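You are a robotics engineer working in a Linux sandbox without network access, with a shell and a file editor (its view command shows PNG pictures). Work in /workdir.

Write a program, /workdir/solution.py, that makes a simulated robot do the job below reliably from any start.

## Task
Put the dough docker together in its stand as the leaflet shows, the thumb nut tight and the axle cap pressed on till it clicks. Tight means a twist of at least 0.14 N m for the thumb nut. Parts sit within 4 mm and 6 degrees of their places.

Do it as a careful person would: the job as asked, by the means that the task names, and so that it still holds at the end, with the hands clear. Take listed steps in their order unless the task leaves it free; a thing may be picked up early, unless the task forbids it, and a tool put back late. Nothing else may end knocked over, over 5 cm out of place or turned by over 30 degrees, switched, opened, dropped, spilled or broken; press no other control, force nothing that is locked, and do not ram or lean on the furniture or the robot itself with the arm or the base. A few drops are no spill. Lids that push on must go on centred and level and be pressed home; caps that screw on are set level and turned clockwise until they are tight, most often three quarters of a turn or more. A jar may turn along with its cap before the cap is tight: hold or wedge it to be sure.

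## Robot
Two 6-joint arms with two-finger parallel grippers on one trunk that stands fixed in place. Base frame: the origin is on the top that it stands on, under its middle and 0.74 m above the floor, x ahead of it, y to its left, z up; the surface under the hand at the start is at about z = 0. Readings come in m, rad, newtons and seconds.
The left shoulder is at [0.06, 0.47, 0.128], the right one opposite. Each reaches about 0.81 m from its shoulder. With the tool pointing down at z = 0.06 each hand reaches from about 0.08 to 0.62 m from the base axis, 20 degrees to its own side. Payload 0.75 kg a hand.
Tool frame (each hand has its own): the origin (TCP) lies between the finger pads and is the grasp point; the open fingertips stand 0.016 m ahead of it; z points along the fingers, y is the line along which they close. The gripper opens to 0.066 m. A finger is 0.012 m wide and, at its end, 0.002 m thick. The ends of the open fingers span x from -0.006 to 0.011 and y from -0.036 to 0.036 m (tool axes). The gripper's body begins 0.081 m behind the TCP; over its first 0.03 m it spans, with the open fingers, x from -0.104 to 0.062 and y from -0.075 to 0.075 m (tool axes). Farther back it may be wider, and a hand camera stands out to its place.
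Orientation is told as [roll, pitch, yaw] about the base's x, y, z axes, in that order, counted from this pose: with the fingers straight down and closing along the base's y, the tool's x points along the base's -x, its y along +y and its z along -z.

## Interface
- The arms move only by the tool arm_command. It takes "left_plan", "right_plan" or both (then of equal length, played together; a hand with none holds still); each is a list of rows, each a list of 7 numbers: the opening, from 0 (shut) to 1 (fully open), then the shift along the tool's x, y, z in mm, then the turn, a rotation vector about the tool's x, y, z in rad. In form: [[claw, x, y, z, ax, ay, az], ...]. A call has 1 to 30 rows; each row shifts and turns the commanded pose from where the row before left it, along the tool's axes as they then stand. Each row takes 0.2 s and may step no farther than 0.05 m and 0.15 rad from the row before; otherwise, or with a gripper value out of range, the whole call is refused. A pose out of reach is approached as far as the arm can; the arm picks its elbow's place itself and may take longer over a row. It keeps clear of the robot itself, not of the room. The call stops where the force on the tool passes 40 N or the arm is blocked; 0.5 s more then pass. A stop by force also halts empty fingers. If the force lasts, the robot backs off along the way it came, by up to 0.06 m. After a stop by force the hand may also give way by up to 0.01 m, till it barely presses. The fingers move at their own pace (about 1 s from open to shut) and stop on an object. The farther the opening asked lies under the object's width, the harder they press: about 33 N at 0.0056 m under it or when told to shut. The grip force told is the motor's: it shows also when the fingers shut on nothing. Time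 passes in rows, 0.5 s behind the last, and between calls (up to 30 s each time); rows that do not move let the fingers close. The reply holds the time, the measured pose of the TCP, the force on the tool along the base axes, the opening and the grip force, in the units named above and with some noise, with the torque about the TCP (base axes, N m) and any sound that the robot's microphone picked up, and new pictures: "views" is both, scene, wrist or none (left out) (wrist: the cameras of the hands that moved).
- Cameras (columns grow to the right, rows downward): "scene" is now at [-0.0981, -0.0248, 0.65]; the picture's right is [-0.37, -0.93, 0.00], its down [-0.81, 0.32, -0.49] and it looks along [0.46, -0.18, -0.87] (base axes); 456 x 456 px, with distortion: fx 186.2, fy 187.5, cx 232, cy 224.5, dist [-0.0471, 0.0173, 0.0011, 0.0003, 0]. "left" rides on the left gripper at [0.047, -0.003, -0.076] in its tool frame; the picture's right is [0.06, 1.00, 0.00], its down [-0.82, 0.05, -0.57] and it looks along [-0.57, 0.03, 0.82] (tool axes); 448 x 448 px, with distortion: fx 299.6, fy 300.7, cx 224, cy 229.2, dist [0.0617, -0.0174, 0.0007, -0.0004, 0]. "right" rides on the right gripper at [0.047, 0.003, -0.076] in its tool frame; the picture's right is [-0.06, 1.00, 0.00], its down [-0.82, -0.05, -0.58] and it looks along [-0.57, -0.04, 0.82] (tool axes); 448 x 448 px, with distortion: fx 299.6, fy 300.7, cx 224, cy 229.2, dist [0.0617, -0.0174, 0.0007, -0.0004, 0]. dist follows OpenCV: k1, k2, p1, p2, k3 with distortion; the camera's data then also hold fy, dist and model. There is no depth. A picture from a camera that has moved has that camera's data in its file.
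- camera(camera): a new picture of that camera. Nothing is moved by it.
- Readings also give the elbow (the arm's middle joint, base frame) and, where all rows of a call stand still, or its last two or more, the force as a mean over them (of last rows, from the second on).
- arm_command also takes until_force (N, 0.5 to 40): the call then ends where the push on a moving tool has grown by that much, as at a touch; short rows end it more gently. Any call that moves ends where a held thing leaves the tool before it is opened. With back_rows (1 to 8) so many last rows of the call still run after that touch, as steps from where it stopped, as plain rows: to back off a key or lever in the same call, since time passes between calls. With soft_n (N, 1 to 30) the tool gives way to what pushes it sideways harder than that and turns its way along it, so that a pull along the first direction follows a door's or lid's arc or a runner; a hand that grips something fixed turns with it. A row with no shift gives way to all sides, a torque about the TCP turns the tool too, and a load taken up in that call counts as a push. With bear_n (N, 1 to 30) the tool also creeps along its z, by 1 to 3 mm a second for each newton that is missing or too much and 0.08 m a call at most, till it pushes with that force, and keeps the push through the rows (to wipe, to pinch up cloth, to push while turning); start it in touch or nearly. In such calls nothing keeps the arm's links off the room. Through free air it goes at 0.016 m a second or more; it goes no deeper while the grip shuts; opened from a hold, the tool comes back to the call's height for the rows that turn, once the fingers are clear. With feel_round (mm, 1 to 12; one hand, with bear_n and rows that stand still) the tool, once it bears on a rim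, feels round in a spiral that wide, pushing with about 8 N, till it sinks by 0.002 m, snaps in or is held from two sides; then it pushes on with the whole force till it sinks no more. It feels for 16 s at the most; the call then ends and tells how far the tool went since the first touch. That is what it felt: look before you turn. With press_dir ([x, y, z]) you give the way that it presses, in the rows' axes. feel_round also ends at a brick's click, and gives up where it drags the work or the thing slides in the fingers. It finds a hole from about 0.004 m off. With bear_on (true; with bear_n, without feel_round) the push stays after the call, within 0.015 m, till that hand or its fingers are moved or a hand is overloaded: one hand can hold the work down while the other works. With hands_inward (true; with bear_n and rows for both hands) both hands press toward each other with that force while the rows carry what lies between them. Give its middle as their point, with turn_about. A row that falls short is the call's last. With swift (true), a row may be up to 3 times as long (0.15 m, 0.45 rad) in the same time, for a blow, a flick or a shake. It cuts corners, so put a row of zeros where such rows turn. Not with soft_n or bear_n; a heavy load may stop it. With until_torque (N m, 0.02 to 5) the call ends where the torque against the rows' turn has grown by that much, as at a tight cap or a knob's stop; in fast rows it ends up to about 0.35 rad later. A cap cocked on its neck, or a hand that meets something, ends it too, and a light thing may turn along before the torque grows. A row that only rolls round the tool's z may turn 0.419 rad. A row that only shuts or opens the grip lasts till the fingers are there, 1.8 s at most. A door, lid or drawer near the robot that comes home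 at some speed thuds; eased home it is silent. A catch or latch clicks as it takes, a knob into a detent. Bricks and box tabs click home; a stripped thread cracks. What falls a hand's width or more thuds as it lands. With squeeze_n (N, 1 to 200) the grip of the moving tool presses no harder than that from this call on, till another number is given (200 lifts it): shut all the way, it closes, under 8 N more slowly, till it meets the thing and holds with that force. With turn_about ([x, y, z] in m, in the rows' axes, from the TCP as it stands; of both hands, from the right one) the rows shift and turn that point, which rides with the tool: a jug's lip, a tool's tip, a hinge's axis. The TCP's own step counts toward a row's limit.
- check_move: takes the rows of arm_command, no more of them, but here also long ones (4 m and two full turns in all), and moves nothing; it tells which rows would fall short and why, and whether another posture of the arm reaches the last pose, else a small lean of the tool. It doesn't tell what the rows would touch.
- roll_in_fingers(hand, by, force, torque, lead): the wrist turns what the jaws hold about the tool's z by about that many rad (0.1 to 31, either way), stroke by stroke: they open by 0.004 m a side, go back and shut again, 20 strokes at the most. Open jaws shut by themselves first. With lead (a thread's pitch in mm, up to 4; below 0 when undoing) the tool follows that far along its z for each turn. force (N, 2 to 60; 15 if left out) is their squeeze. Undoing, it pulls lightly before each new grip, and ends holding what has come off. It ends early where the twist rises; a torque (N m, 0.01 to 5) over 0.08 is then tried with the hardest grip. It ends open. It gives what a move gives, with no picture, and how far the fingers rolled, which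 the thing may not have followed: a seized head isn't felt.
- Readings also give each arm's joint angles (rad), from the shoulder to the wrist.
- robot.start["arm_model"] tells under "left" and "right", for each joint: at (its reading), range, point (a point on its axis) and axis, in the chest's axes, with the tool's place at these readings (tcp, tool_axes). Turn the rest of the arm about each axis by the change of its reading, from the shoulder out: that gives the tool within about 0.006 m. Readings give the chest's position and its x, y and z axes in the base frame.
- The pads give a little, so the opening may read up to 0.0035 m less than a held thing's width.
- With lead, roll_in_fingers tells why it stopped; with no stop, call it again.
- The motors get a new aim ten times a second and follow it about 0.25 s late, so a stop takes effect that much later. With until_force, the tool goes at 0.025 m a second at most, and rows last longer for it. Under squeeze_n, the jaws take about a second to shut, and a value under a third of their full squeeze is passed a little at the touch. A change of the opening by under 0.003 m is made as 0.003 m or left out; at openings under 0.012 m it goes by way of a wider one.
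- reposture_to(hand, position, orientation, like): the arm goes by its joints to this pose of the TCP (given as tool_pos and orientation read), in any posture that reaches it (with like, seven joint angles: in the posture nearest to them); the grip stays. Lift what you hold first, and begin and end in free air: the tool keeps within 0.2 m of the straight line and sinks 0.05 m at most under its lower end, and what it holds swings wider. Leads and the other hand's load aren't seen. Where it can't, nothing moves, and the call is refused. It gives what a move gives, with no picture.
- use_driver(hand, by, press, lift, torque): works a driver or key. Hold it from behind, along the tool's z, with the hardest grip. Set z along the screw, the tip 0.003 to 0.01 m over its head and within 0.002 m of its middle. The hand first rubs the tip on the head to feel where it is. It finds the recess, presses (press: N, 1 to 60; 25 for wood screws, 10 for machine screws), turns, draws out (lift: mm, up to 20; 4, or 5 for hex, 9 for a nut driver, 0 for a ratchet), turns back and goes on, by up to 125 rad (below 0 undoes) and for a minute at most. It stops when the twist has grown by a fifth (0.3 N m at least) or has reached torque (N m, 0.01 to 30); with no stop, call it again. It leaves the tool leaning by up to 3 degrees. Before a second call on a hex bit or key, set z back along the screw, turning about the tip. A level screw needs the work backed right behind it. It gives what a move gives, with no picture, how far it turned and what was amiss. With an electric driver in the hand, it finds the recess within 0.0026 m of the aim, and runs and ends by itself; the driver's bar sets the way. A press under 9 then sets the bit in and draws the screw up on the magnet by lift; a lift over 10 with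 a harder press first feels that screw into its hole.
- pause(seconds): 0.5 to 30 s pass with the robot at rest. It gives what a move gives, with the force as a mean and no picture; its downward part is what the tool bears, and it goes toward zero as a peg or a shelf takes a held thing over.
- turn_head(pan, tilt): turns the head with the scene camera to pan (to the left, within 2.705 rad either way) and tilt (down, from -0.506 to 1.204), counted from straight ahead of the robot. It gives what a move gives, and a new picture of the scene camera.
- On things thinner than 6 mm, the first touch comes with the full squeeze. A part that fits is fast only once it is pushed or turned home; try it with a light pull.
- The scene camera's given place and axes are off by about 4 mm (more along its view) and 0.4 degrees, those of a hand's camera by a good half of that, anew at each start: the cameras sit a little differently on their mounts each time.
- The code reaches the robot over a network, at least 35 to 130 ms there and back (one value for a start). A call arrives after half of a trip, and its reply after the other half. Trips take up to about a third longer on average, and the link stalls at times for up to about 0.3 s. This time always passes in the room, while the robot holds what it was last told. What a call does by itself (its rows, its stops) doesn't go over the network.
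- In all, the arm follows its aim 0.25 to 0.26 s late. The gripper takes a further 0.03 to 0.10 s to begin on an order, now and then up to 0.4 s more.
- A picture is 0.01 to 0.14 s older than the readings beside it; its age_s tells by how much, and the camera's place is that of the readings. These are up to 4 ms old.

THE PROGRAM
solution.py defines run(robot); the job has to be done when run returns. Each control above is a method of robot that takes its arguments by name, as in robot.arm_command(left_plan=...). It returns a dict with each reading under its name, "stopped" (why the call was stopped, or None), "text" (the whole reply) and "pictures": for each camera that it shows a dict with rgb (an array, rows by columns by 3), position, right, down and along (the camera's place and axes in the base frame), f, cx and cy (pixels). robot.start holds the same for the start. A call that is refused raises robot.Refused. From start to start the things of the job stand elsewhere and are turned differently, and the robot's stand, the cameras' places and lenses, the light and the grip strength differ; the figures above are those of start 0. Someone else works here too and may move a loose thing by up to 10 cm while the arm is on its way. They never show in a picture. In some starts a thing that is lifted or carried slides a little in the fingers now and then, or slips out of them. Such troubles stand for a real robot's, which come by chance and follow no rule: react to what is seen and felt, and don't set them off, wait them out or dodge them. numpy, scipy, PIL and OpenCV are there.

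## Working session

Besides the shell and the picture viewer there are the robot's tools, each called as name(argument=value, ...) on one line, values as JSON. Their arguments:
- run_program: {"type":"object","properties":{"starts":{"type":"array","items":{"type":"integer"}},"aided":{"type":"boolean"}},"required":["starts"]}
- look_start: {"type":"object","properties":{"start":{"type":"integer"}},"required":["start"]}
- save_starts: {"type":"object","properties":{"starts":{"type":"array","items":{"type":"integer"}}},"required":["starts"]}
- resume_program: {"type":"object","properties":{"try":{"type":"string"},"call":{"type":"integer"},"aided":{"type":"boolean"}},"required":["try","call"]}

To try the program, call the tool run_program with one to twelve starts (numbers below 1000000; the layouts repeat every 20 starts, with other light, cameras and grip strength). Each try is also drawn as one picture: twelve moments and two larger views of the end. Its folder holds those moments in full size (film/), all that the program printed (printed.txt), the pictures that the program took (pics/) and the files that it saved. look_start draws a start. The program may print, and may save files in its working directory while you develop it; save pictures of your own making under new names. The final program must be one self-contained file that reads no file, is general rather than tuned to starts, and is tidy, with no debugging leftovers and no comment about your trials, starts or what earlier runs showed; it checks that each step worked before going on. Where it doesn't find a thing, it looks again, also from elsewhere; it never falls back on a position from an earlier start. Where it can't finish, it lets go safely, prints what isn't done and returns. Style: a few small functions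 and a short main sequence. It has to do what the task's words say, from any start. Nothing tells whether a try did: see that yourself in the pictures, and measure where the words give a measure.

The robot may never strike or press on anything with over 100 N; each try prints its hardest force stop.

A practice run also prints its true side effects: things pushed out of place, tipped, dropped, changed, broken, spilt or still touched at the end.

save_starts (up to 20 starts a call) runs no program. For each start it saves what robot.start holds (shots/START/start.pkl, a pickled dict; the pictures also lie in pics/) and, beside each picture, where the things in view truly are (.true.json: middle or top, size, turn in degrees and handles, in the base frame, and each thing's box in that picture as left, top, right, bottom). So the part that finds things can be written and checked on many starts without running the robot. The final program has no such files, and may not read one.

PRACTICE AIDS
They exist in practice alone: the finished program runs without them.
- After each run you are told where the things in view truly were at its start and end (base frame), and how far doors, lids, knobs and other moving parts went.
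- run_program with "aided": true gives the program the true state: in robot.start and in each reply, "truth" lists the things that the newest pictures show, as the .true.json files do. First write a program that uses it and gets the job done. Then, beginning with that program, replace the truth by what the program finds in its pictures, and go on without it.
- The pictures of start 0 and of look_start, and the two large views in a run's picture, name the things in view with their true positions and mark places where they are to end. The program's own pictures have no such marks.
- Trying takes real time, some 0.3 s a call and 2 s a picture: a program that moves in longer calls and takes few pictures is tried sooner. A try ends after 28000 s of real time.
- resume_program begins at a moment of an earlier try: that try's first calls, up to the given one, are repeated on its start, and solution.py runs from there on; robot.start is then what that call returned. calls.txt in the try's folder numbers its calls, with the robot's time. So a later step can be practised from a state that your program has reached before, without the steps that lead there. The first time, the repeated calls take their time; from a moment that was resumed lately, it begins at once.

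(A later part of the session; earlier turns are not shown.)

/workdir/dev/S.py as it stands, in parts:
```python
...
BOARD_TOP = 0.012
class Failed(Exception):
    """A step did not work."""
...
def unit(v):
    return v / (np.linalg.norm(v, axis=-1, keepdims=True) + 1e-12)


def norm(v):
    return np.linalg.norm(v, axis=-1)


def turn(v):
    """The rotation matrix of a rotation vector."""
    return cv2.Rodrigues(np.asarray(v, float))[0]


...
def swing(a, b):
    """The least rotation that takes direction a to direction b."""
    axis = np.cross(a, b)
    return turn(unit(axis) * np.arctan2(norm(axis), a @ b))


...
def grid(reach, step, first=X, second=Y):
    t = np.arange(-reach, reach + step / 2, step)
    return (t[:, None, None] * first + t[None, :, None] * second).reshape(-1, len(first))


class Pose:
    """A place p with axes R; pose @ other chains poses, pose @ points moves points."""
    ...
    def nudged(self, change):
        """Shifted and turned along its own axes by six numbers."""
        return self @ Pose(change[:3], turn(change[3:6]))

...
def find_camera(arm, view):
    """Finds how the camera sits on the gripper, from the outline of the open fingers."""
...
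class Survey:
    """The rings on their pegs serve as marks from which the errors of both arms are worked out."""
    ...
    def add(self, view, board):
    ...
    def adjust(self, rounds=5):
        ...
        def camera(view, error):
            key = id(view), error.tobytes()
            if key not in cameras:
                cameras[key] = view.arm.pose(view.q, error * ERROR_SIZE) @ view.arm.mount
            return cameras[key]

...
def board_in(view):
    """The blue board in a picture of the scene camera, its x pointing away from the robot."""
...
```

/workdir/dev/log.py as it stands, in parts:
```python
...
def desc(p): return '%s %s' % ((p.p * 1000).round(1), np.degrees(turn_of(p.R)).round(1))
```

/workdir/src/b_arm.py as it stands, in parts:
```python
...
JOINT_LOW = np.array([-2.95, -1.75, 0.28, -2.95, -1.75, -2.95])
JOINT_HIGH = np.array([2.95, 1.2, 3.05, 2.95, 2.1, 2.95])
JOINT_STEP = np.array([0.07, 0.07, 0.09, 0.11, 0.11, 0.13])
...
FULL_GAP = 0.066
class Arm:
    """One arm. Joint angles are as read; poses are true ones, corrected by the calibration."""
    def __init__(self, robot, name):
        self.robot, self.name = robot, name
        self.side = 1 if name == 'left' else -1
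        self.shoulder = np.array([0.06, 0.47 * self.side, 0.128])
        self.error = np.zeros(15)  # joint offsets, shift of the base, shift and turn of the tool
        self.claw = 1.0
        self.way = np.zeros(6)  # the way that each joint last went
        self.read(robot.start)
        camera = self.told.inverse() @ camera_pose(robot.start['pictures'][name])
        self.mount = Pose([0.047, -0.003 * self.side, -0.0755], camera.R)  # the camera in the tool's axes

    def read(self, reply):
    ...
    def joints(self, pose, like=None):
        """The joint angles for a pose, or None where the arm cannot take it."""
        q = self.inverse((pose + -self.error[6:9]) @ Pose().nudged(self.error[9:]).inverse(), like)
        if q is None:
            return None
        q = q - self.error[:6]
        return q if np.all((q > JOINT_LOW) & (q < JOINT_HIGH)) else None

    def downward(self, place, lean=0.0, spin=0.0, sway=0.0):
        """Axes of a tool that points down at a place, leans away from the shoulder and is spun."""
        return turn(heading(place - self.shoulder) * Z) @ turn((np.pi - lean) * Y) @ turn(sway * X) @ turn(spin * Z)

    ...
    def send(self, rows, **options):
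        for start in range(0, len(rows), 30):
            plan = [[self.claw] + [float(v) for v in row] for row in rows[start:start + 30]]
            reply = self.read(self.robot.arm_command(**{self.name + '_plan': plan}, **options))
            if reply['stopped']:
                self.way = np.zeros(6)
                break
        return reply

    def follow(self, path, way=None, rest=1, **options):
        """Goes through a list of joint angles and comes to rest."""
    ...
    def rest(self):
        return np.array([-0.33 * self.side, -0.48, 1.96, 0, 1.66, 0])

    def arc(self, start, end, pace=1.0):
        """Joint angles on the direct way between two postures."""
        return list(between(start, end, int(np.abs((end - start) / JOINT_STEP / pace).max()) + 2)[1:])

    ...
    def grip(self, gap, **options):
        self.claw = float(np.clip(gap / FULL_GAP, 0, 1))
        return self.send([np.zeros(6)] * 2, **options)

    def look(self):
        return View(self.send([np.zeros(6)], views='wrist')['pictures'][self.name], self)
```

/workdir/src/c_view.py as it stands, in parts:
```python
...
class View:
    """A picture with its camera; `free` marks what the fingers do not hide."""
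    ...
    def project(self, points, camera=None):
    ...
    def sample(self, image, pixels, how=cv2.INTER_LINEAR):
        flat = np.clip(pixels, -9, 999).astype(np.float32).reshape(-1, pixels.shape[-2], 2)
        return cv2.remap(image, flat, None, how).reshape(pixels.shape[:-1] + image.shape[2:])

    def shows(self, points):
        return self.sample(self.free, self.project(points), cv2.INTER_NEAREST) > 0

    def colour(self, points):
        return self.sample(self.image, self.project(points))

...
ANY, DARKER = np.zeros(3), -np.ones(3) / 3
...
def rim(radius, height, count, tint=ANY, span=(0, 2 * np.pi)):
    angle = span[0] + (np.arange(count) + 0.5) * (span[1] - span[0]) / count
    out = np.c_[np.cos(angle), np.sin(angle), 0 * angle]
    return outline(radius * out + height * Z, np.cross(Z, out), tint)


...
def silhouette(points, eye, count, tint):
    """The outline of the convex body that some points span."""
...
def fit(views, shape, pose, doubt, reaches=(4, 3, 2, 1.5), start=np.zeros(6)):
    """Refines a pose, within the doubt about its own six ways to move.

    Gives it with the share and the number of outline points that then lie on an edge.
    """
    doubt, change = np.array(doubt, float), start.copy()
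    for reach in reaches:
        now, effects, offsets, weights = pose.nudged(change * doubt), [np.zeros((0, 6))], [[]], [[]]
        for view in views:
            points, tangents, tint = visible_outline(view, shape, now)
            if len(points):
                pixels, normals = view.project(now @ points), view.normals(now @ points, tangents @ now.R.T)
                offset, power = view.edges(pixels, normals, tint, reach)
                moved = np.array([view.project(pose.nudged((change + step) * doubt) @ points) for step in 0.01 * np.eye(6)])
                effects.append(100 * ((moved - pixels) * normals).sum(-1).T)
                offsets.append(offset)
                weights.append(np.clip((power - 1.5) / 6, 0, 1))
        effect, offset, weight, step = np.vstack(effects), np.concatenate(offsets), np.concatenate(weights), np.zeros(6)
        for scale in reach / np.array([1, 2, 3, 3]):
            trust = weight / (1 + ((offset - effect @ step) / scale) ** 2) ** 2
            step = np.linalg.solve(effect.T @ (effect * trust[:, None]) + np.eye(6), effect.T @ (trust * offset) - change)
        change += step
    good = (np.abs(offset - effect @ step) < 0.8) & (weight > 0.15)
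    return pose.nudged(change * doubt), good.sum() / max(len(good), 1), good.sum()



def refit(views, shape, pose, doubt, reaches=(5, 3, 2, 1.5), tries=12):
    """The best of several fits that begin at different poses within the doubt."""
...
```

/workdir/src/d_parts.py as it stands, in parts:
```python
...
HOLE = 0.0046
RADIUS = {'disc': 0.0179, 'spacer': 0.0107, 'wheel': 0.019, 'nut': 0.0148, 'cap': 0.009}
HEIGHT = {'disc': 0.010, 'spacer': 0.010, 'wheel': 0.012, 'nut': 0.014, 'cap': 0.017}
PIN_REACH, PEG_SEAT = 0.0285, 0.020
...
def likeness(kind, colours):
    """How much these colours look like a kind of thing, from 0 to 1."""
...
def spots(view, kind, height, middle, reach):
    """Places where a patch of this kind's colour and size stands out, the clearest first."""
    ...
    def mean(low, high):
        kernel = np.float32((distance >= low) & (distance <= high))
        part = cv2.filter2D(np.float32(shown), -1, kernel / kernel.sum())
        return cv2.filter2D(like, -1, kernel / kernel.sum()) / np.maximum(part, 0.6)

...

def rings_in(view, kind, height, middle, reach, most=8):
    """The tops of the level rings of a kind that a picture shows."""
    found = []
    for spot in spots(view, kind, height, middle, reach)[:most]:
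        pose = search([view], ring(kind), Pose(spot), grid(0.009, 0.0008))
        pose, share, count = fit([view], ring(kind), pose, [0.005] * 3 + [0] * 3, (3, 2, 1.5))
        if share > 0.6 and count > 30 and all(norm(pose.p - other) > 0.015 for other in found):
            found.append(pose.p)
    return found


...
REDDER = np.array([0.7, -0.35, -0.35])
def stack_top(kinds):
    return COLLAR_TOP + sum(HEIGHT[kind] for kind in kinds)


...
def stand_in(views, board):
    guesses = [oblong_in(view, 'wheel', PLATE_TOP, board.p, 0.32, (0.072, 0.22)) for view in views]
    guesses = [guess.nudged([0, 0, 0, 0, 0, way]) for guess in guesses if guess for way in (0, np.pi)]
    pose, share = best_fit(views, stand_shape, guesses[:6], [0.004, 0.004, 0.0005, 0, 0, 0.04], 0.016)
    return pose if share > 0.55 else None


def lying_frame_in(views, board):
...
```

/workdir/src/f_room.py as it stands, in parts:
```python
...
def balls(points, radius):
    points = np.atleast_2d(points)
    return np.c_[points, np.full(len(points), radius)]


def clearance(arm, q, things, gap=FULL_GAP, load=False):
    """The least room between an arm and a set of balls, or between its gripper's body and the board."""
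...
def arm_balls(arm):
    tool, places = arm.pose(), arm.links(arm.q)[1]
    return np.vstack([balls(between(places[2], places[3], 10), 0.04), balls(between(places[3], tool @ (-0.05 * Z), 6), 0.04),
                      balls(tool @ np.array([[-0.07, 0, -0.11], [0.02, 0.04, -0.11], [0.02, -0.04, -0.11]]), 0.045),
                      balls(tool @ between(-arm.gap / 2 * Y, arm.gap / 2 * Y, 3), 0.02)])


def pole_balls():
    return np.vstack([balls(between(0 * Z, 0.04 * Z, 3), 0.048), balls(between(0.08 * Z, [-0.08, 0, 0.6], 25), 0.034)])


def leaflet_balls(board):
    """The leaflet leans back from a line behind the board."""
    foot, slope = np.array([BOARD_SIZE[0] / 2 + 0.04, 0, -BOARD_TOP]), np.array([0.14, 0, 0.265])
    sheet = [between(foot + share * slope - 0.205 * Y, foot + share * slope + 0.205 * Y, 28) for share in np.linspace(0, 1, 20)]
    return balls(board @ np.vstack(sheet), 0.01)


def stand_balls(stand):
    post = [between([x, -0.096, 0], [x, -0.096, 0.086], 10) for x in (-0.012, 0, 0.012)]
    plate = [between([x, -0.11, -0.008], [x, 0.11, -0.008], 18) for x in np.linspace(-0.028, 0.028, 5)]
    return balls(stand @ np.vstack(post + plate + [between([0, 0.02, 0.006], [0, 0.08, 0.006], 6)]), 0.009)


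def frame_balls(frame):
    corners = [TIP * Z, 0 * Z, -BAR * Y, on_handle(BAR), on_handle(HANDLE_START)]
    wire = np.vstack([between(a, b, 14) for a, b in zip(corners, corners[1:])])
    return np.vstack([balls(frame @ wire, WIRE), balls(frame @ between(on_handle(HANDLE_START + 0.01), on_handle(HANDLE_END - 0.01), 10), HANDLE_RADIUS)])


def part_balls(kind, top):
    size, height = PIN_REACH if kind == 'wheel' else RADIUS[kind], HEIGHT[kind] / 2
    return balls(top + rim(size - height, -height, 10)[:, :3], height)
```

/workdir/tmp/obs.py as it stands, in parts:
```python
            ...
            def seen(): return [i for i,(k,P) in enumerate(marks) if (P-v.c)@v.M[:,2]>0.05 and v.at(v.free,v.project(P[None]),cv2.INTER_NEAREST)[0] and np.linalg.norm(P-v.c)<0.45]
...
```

View /workdir/tmp/a.png

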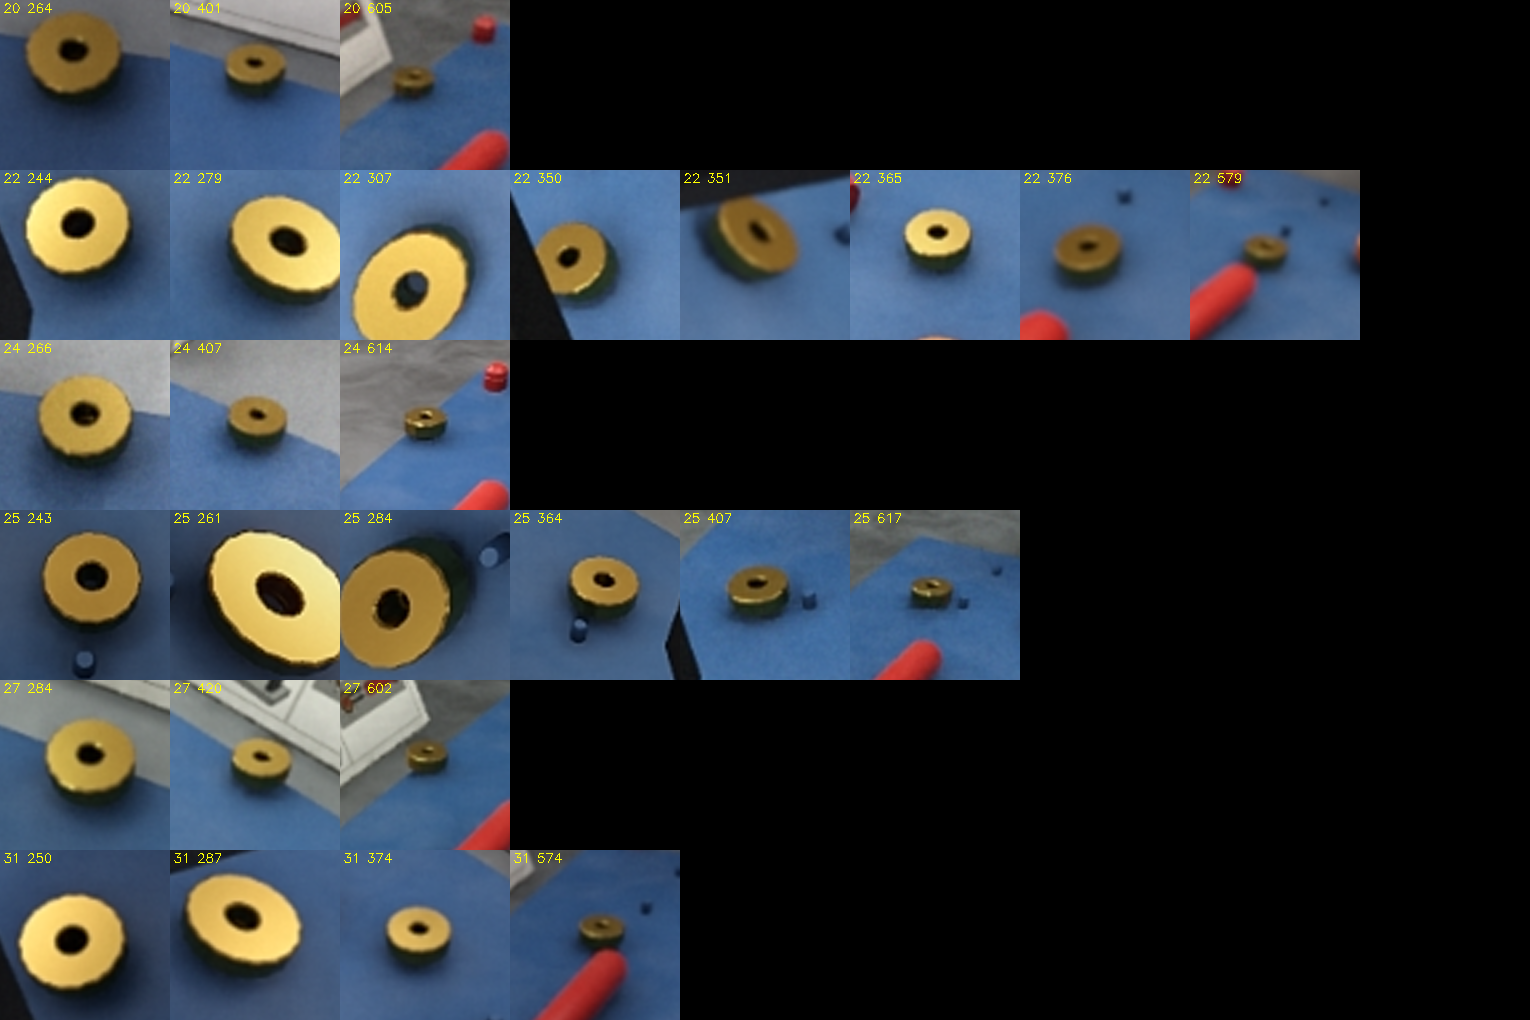

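```bash
cd /workdir && cp -r src src_ctx3 && python3 - <<'E'
import re
def sub(f,a,b):
    s=open(f).read(); assert s.count(a)==1,(f,a,s.count(a)); open(f,'w').write(s.replace(a,b))
sub('src/b_arm.py',"JOINT_HIGH = np.array([2.95, 1.2, 3.05,","JOINT_HIGH = np.array([2.95, 1.2, 2.7,")
sub('src/b_arm.py',"""            if reply['stopped']:
                self.way = np.zeros(6)
                break
""","""            if reply['stopped']:
                self.way = np.zeros(6)
                if not options or 'left the tool' in reply['stopped']:
                    raise Failed(reply['stopped'].split(';')[0])
                break
""")
sub('src/b_arm.py',"""        self.claw = 1.0
""","""        self.claw, self.load = 1.0, None  # the opening asked, and what is held: its kind and its pose in the tool's axes
""")
sub('src/c_view.py',"""good.sum()



def refit""","""good.sum()


def refit""")
# parts
sub('src/d_parts.py',"""def rings_in(view""",'''def solid(kind):
    """The shape of a part that lies in any way."""
    radius, height = RADIUS[kind], HEIGHT[kind]
    profile = ((0.0048, 0), (radius, -0.0036), (radius, 0.0005 - height)) if kind == 'cap' else ((radius, 0), (radius, -height))
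    points = np.vstack([rim(r, z, 36)[:, :3] for r, z in profile])

    def shape(eye):
        rows, face = [silhouette(points, eye, 40, -REDDER if kind == 'cap' else ANY)], -height * (eye[2] < -height / 2)
        if abs(eye[2] + height / 2) > 0.25 * norm(eye) and (face or kind != 'cap'):
            rows += [rim(HOLE, face, 16, ANY), rim(radius, face, 24 * (kind != 'cap'))]
        return np.vstack(rows)
    return shape


def centre_of(kind, pose):
    return pose @ (-HEIGHT[kind] / 2 * Z)


def coloured(views, kind, pose):
    """How much the place of a part has its colour, from 0 to 1."""
    points = rim(0.003, -0.008, 8) if kind == 'cap' else rim((RADIUS[kind] + HOLE + 0.002) / 2, 0, 16)
    points = pose @ points[:, :3]
    like = np.concatenate([likeness(kind, view.colour(points))[view.shows(points)] for view in views])
    return like.mean() if len(like) else 0.0


def with_pins(views, pose):
    """The pose of a wheel, turned so that its x lies along a pin."""
    angles, total = (np.arange(120) + 0.5) * np.pi / 60, 0
    points = pose @ np.array([rim(radius, -0.005, 120)[:, :3] for radius in (0.022, 0.0235, 0.025)])
    for view in views:
        white, shown = view.colour(points)[..., 0], view.shows(points)
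        total += np.sum((white - white.mean()) * shown * np.exp(10j * angles)) / norm(view.camera.p - pose.p) ** 4
    return pose.nudged([0, 0, 0, 0, 0, np.angle(total) / 10])


def patch_centre(views, kind, near):
    """The point near a place at which the patches of a kind's colour in some pictures meet."""
    size = RADIUS[kind]
    points = np.vstack([grid(0.03, 0.002) + [*near[:2], z] for z in np.arange(0.006, 0.05, 0.003)])
    score = -3 * norm(points - near)
    for view in views:
        across = swing(Z, unit(near - view.camera.p))
        for radius, weight in ((0.6 * size, 1), (1.9 * size, -0.7)):
            circle = rim(radius, 0, 12)[:, :3] @ across.T
            pixels = view.project(points)[:, None] + view.project(near + circle) - view.project(near[None])
            score = score + weight * likeness(kind, view.sample(view.image, pixels)).mean(1)
    weights = np.exp(8 * (score - score.max()))
    return weights @ points / weights.sum()


def part_in(views, kind, near):
    """The pose of a part that lies near a place, and the share of its outline that is seen."""
    centre, shape, to_top = patch_centre(views, kind, near), solid(kind), Pose(HEIGHT[kind] / 2 * Z)
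    slants = [(0, 0)] + [(yaw, tilt) for tilt in (0.55, 1.1, 1.57, 2.1, 2.6)[:5 if kind == 'cap' else 3]
                         for yaw in np.arange(8) * np.pi / 4] + [(0, np.pi)] * (kind == 'cap')
    guesses = [Pose(centre, turn(yaw * Z) @ turn(tilt * Y)) @ to_top for yaw, tilt in slants] + [Pose(centre)]
    pose, share, _ = max((fit(views, shape, guess, [0.003] * 3 + [0.2, 0.2, 0], (7, 4, 3, 2, 1.5)) for guess in guesses),
                         key=lambda result: result[2] + 60 * result[1])
    if pose.R[2, 2] < 0 and kind != 'cap':
        pose = pose.nudged([0, 0, -HEIGHT[kind], np.pi, 0, 0])
    level = fit(views, shape, Pose(centre_of(kind, pose)) @ to_top, [0.002] * 3 + [0] * 3)
    pose, share = level[:2] if pose.R[2, 2] > 0.96 and level[1] > share - 0.06 else (pose, share)
    return with_pins(views, pose) if kind == 'wheel' else pose, share


def rings_in(view''')
sub('src/d_parts.py',"'nut': 0.0148, 'cap': 0.009}","'nut': 0.0148, 'cap': 0.0088}")
sub('src/f_room.py','''def part_balls(kind, top):
    size, height = PIN_REACH if kind == 'wheel' else RADIUS[kind], HEIGHT[kind] / 2
    return balls(top + rim(size - height, -height, 10)[:, :3], height)
''','''def part_balls(kind, pose):
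    size, height = PIN_REACH if kind == 'wheel' else RADIUS[kind], HEIGHT[kind] / 2
    return balls(pose @ rim(size - height, -height, 10)[:, :3], height)
''')
E
cat > src/g_job.py <<'E'


# ---------------------------------------------------------------- the work place

ORDER = ['disc'] + ['wheel', 'spacer'] * 4 + ['wheel', 'disc', 'nut', 'cap']
# Survey views: the point looked at on the board (y toward the arm's side), the hand's height, lean, spin and sway.
SURVEY = [(-0.04, 0.22, 0.21, 0.2, 0.0, 0.0), (-0.04, 0.22, 0.17, 0.0, 1.3, 0.25), (-0.04, 0.22, 0.16, 0.45, 2.6, -0.2),
          (-0.04, 0.22, 0.19, -0.1, -1.3, -0.2), (-0.04, 0.22, 0.16, 0.5, -2.6, 0.2), (0.03, 0.22, 0.16, -0.2, 0.3, 0.0),
          (-0.06, 0.1, 0.22, 0.4, -2.7, 0.0), (-0.05, -0.08, 0.21, 0.3, 0.0, 0.0), (0.04, 0.0, 0.19, 0.25, 1.0, 0.0),
          (-0.07, 0.0, 0.2, 0.4, 2.7, 0.0)]
# Lean, spin and sway of the hand for looking at one point from several sides.
SIDES = [(0.3, 0.0, -0.4), (0.3, 0.0, 0.4), (0.0, 0.0, 0.0), (0.5, 0.0, 0.0), (0.3, 2.6, 0.0), (-0.2, 0.0, 0.35),
         (-0.2, 0.0, -0.35), (0.6, -2.6, 0.3), (0.6, 0.0, 0.5), (-0.4, 0.0, 0.0)]


class Bench:
    """The two arms and what is known of the things in front of them."""

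    def __init__(self, robot):
        self.robot = robot
        self.arms = self.left, self.right = Arm(robot, 'left'), Arm(robot, 'right')
        self.board = self.stand = self.frame = None
        self.loose = []  # kind and pose of each part that lies about
        self.pegs = []  # places of the pegs on the board
        self.stack = []  # the kinds that are on the axle
        self.last_seen = None  # where a part that is missed was last
        self.round = 0  # counts the failures, so that each new attempt differs

    def other(self, arm):
        return self.right if arm is self.left else self.left

    def by_reach(self, place):
        return sorted(self.arms, key=lambda arm: norm(place - arm.shoulder))

    def parts(self, without=None):
        """Balls that fill the frame and the parts."""
        found = [np.zeros((0, 4))] + [part_balls(kind, pose) for kind, pose in self.loose if pose is not without]
        if self.frame and without is not self.frame:
            found.append(frame_balls(self.frame))
            found += [part_balls(kind, self.frame @ Pose(stack_top(self.stack[:i + 1]) * Z)) for i, kind in enumerate(self.stack)]
        return np.vstack(found)

    def obstacles(self, arm, without=None):
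        found = [pole_balls(), self.parts(without)] + [balls(peg, 0.004) for peg in self.pegs]
        if self.other(arm).load:
            found.append(arm_balls(self.other(arm)))
        if self.board:
            found.append(leaflet_balls(self.board))
        if self.stand:
            found.append(stand_balls(self.stand))
        return np.vstack(found)

    def routes(self, arm, end):
        """Lists of postures to pass on the way to another: none, then higher ones, then random ones."""
        yield []
        ends = [(arm.pose(q), q) for q in (arm.q, end)]
        for height in (0.1, 0.16, 0.22, 0.27, 0.31):
            stops = [arm.joints(pose + (height - pose.p[2]) * Z, q) for pose, q in ends if pose.p[2] < height]
            stops = [q for q in stops if q is not None]
            yield stops
            for share in (0.25, 0.6) * (height > 0.2):
                yield [q + share * (arm.rest() - q) * [0, 1, 1, 0, 0, 0] for q in stops or (arm.q, end)]
        chance = np.random.default_rng(self.round)
        for _ in range(300):
            yield [np.clip(q + chance.normal(size=6) * 0.3 - 0.2 * np.eye(6)[1], JOINT_LOW, JOINT_HIGH) for q in (arm.q, end)]

    def go(self, arm, end):
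        """Takes an arm through free air to a posture, on a way that keeps clear."""
        things = np.vstack([self.obstacles(arm), arm_balls(self.other(arm))])

        def room(q):
            return clearance(arm, q, things, arm.gap, bool(arm.load))

        ends = [(arm.pose(q).p, room(q) - 0.003) for q in (arm.q, end)]
        for stops in self.routes(arm, end):
            legs = list(zip([arm.q] + stops, stops + [end]))
            if all(room(q) > min(0.022, *(own + 0.2 * max(norm(arm.pose(q).p - place) - 0.02, 0) for place, own in ends))
                   for a, b in legs for q in arm.arc(a, b, 0.5)):
                return arm.follow([q for a, b in legs for q in arm.arc(a, b) + [b]][:-1])
        raise Failed(f'there is no free way for the {arm.name} arm')

    def park(self, arm):
        if norm(arm.q - arm.rest()) > 0.1:
            self.go(arm, arm.rest())

    def travel(self, arm, goal):
        """Takes a hand to a pose; the other makes way unless it holds something."""
        end = arm.joints(goal)
        if end is None:
            raise Failed(f'the {arm.name} arm cannot reach that far')
        if not self.other(arm).load:
            self.park(self.other(arm))
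        self.go(arm, end)

    def look_at(self, arm, target, height, lean, spin, sway):
        """A picture of a point, or None if the hand cannot get there."""
        R = arm.downward(target, lean, spin, sway)
        sight, lens = R @ [-0.3, 0, 0.95], R @ arm.mount.p
        goal = Pose(target - lens + sight * (height - target[2] + lens[2]) / sight[2], R)
        q = arm.joints(goal)
        if q is None or clearance(arm, q, self.obstacles(arm)) < 0.022:
            return None
        self.travel(arm, goal)
        return arm.look()

    def look_round(self, arm, target, height, count=3, first=0):
        """Pictures of a point from several sides."""
        if arm.claw < 1:
            arm.grip(FULL_GAP)
        views, sides = [], np.roll(SIDES, -first, 0)
        for more, side in product((0, 0.06, 0.12), sides):
            view = len(views) < count and self.look_at(arm, target, height + more, *side)
            views += [view] * bool(view)
        return views

    def find_board(self):
        for pan, tilt in ((-0.1, 1.1), (0.3, 0.9), (-0.5, 0.9), (0.0, 0.7)):
            self.board = board_in(View(self.robot.turn_head(pan=pan, tilt=tilt)['pictures']['scene']))
            if self.board:
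                return
        raise Failed('the board is not to be seen')

    def survey(self):
        """Calibrates the arms and finds the stand, the frame and the rings."""
        for arm in self.arms:
            self.park(arm)
        self.find_board()
        survey, views = Survey(self.arms), []
        for arm in self.arms:
            known = False
            for x, y, height, lean, spin, sway in SURVEY:
                view = self.look_at(arm, self.board @ [x, y * arm.side, 0.02], height, lean, -spin * arm.side, -sway * arm.side)
                if view and not known:
                    known = find_camera(arm, view)
                    view = View(view.picture, arm)
                if view and known:
                    views.append(view)
                    survey.add(view, self.board)
        survey.adjust(30)
        for view in views:
            view.camera = view.arm.pose(view.q) @ view.arm.mount
        self.loose = [(kind, with_pins(views, Pose(mark)) if kind == 'wheel' else Pose(mark))
                      for i, (kind, mark) in enumerate(zip(survey.kinds, survey.marks))
                      if sum(i in marks for _, marks, _ in survey.sights) > 1]
        self.pegs = [np.r_[pose.p[:2], BOARD_TOP + 0.011] for _, pose in self.loose]
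        views = [view for view in views if norm((view.camera.p - self.board.p)[:2]) < 0.22]
        self.stand, self.frame = stand_in(views, self.board), lying_frame_in(views, self.board)
        return survey

    def locate(self, kind, near):
        """Looks closely at a place and notes the part that lies there, if any."""
        views = self.look_round(self.by_reach(near)[0], near, 0.13, first=self.round)
        if len(views) < 2:
            return None
        pose, share = part_in(views, kind, near)
        centre, things = centre_of(kind, pose), self.parts()
        print(' locate', kind, (near * 1000).round(), desc(pose), 'share %.2f colour %.2f' % (share, coloured(views, kind, pose)), len(views))
        if share < 0.45 or coloured(views, kind, pose) < 0.4 or np.any(norm(things[:, :3] - centre) < things[:, 3] + 0.002):
            return None
        self.loose.append((kind, pose))
        return pose

    def search(self, kind):
        """Looks over the board and the table round it for a part that is not yet known."""
        start = self.board @ [0.12, -0.22, 0] if self.last_seen is None else np.r_[self.last_seen[:2], BOARD_TOP]
        targets = [self.board @ [x, y, 0] for x in (-0.2, -0.02, 0.16) for y in np.linspace(-0.36, 0.36, 5)]
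        tried = []
        for target in [start] + sorted(targets, key=lambda target: norm(target - start)):
            for view in self.look_round(self.by_reach(target)[0], target, 0.2, 1, 2 + self.round):
                things = self.parts()
                for spot in spots(view, kind, BOARD_TOP + HEIGHT[kind], target, 0.16)[:4]:
                    aside = norm(np.cross(things[:, :3] - spot, unit(view.camera.p - spot))) - things[:, 3]
                    if np.all(aside > 0.004) and all(norm(spot - other) > 0.02 for other in tried):
                        tried.append(spot)
                        if self.locate(kind, spot):
                            return
        raise Failed(f'a {kind} is not to be seen')
E
python3 - <<'E'
s=open('/workdir/src/d_parts.py').read()
print(s.count('REDDER'))
E
```

```text
5
```

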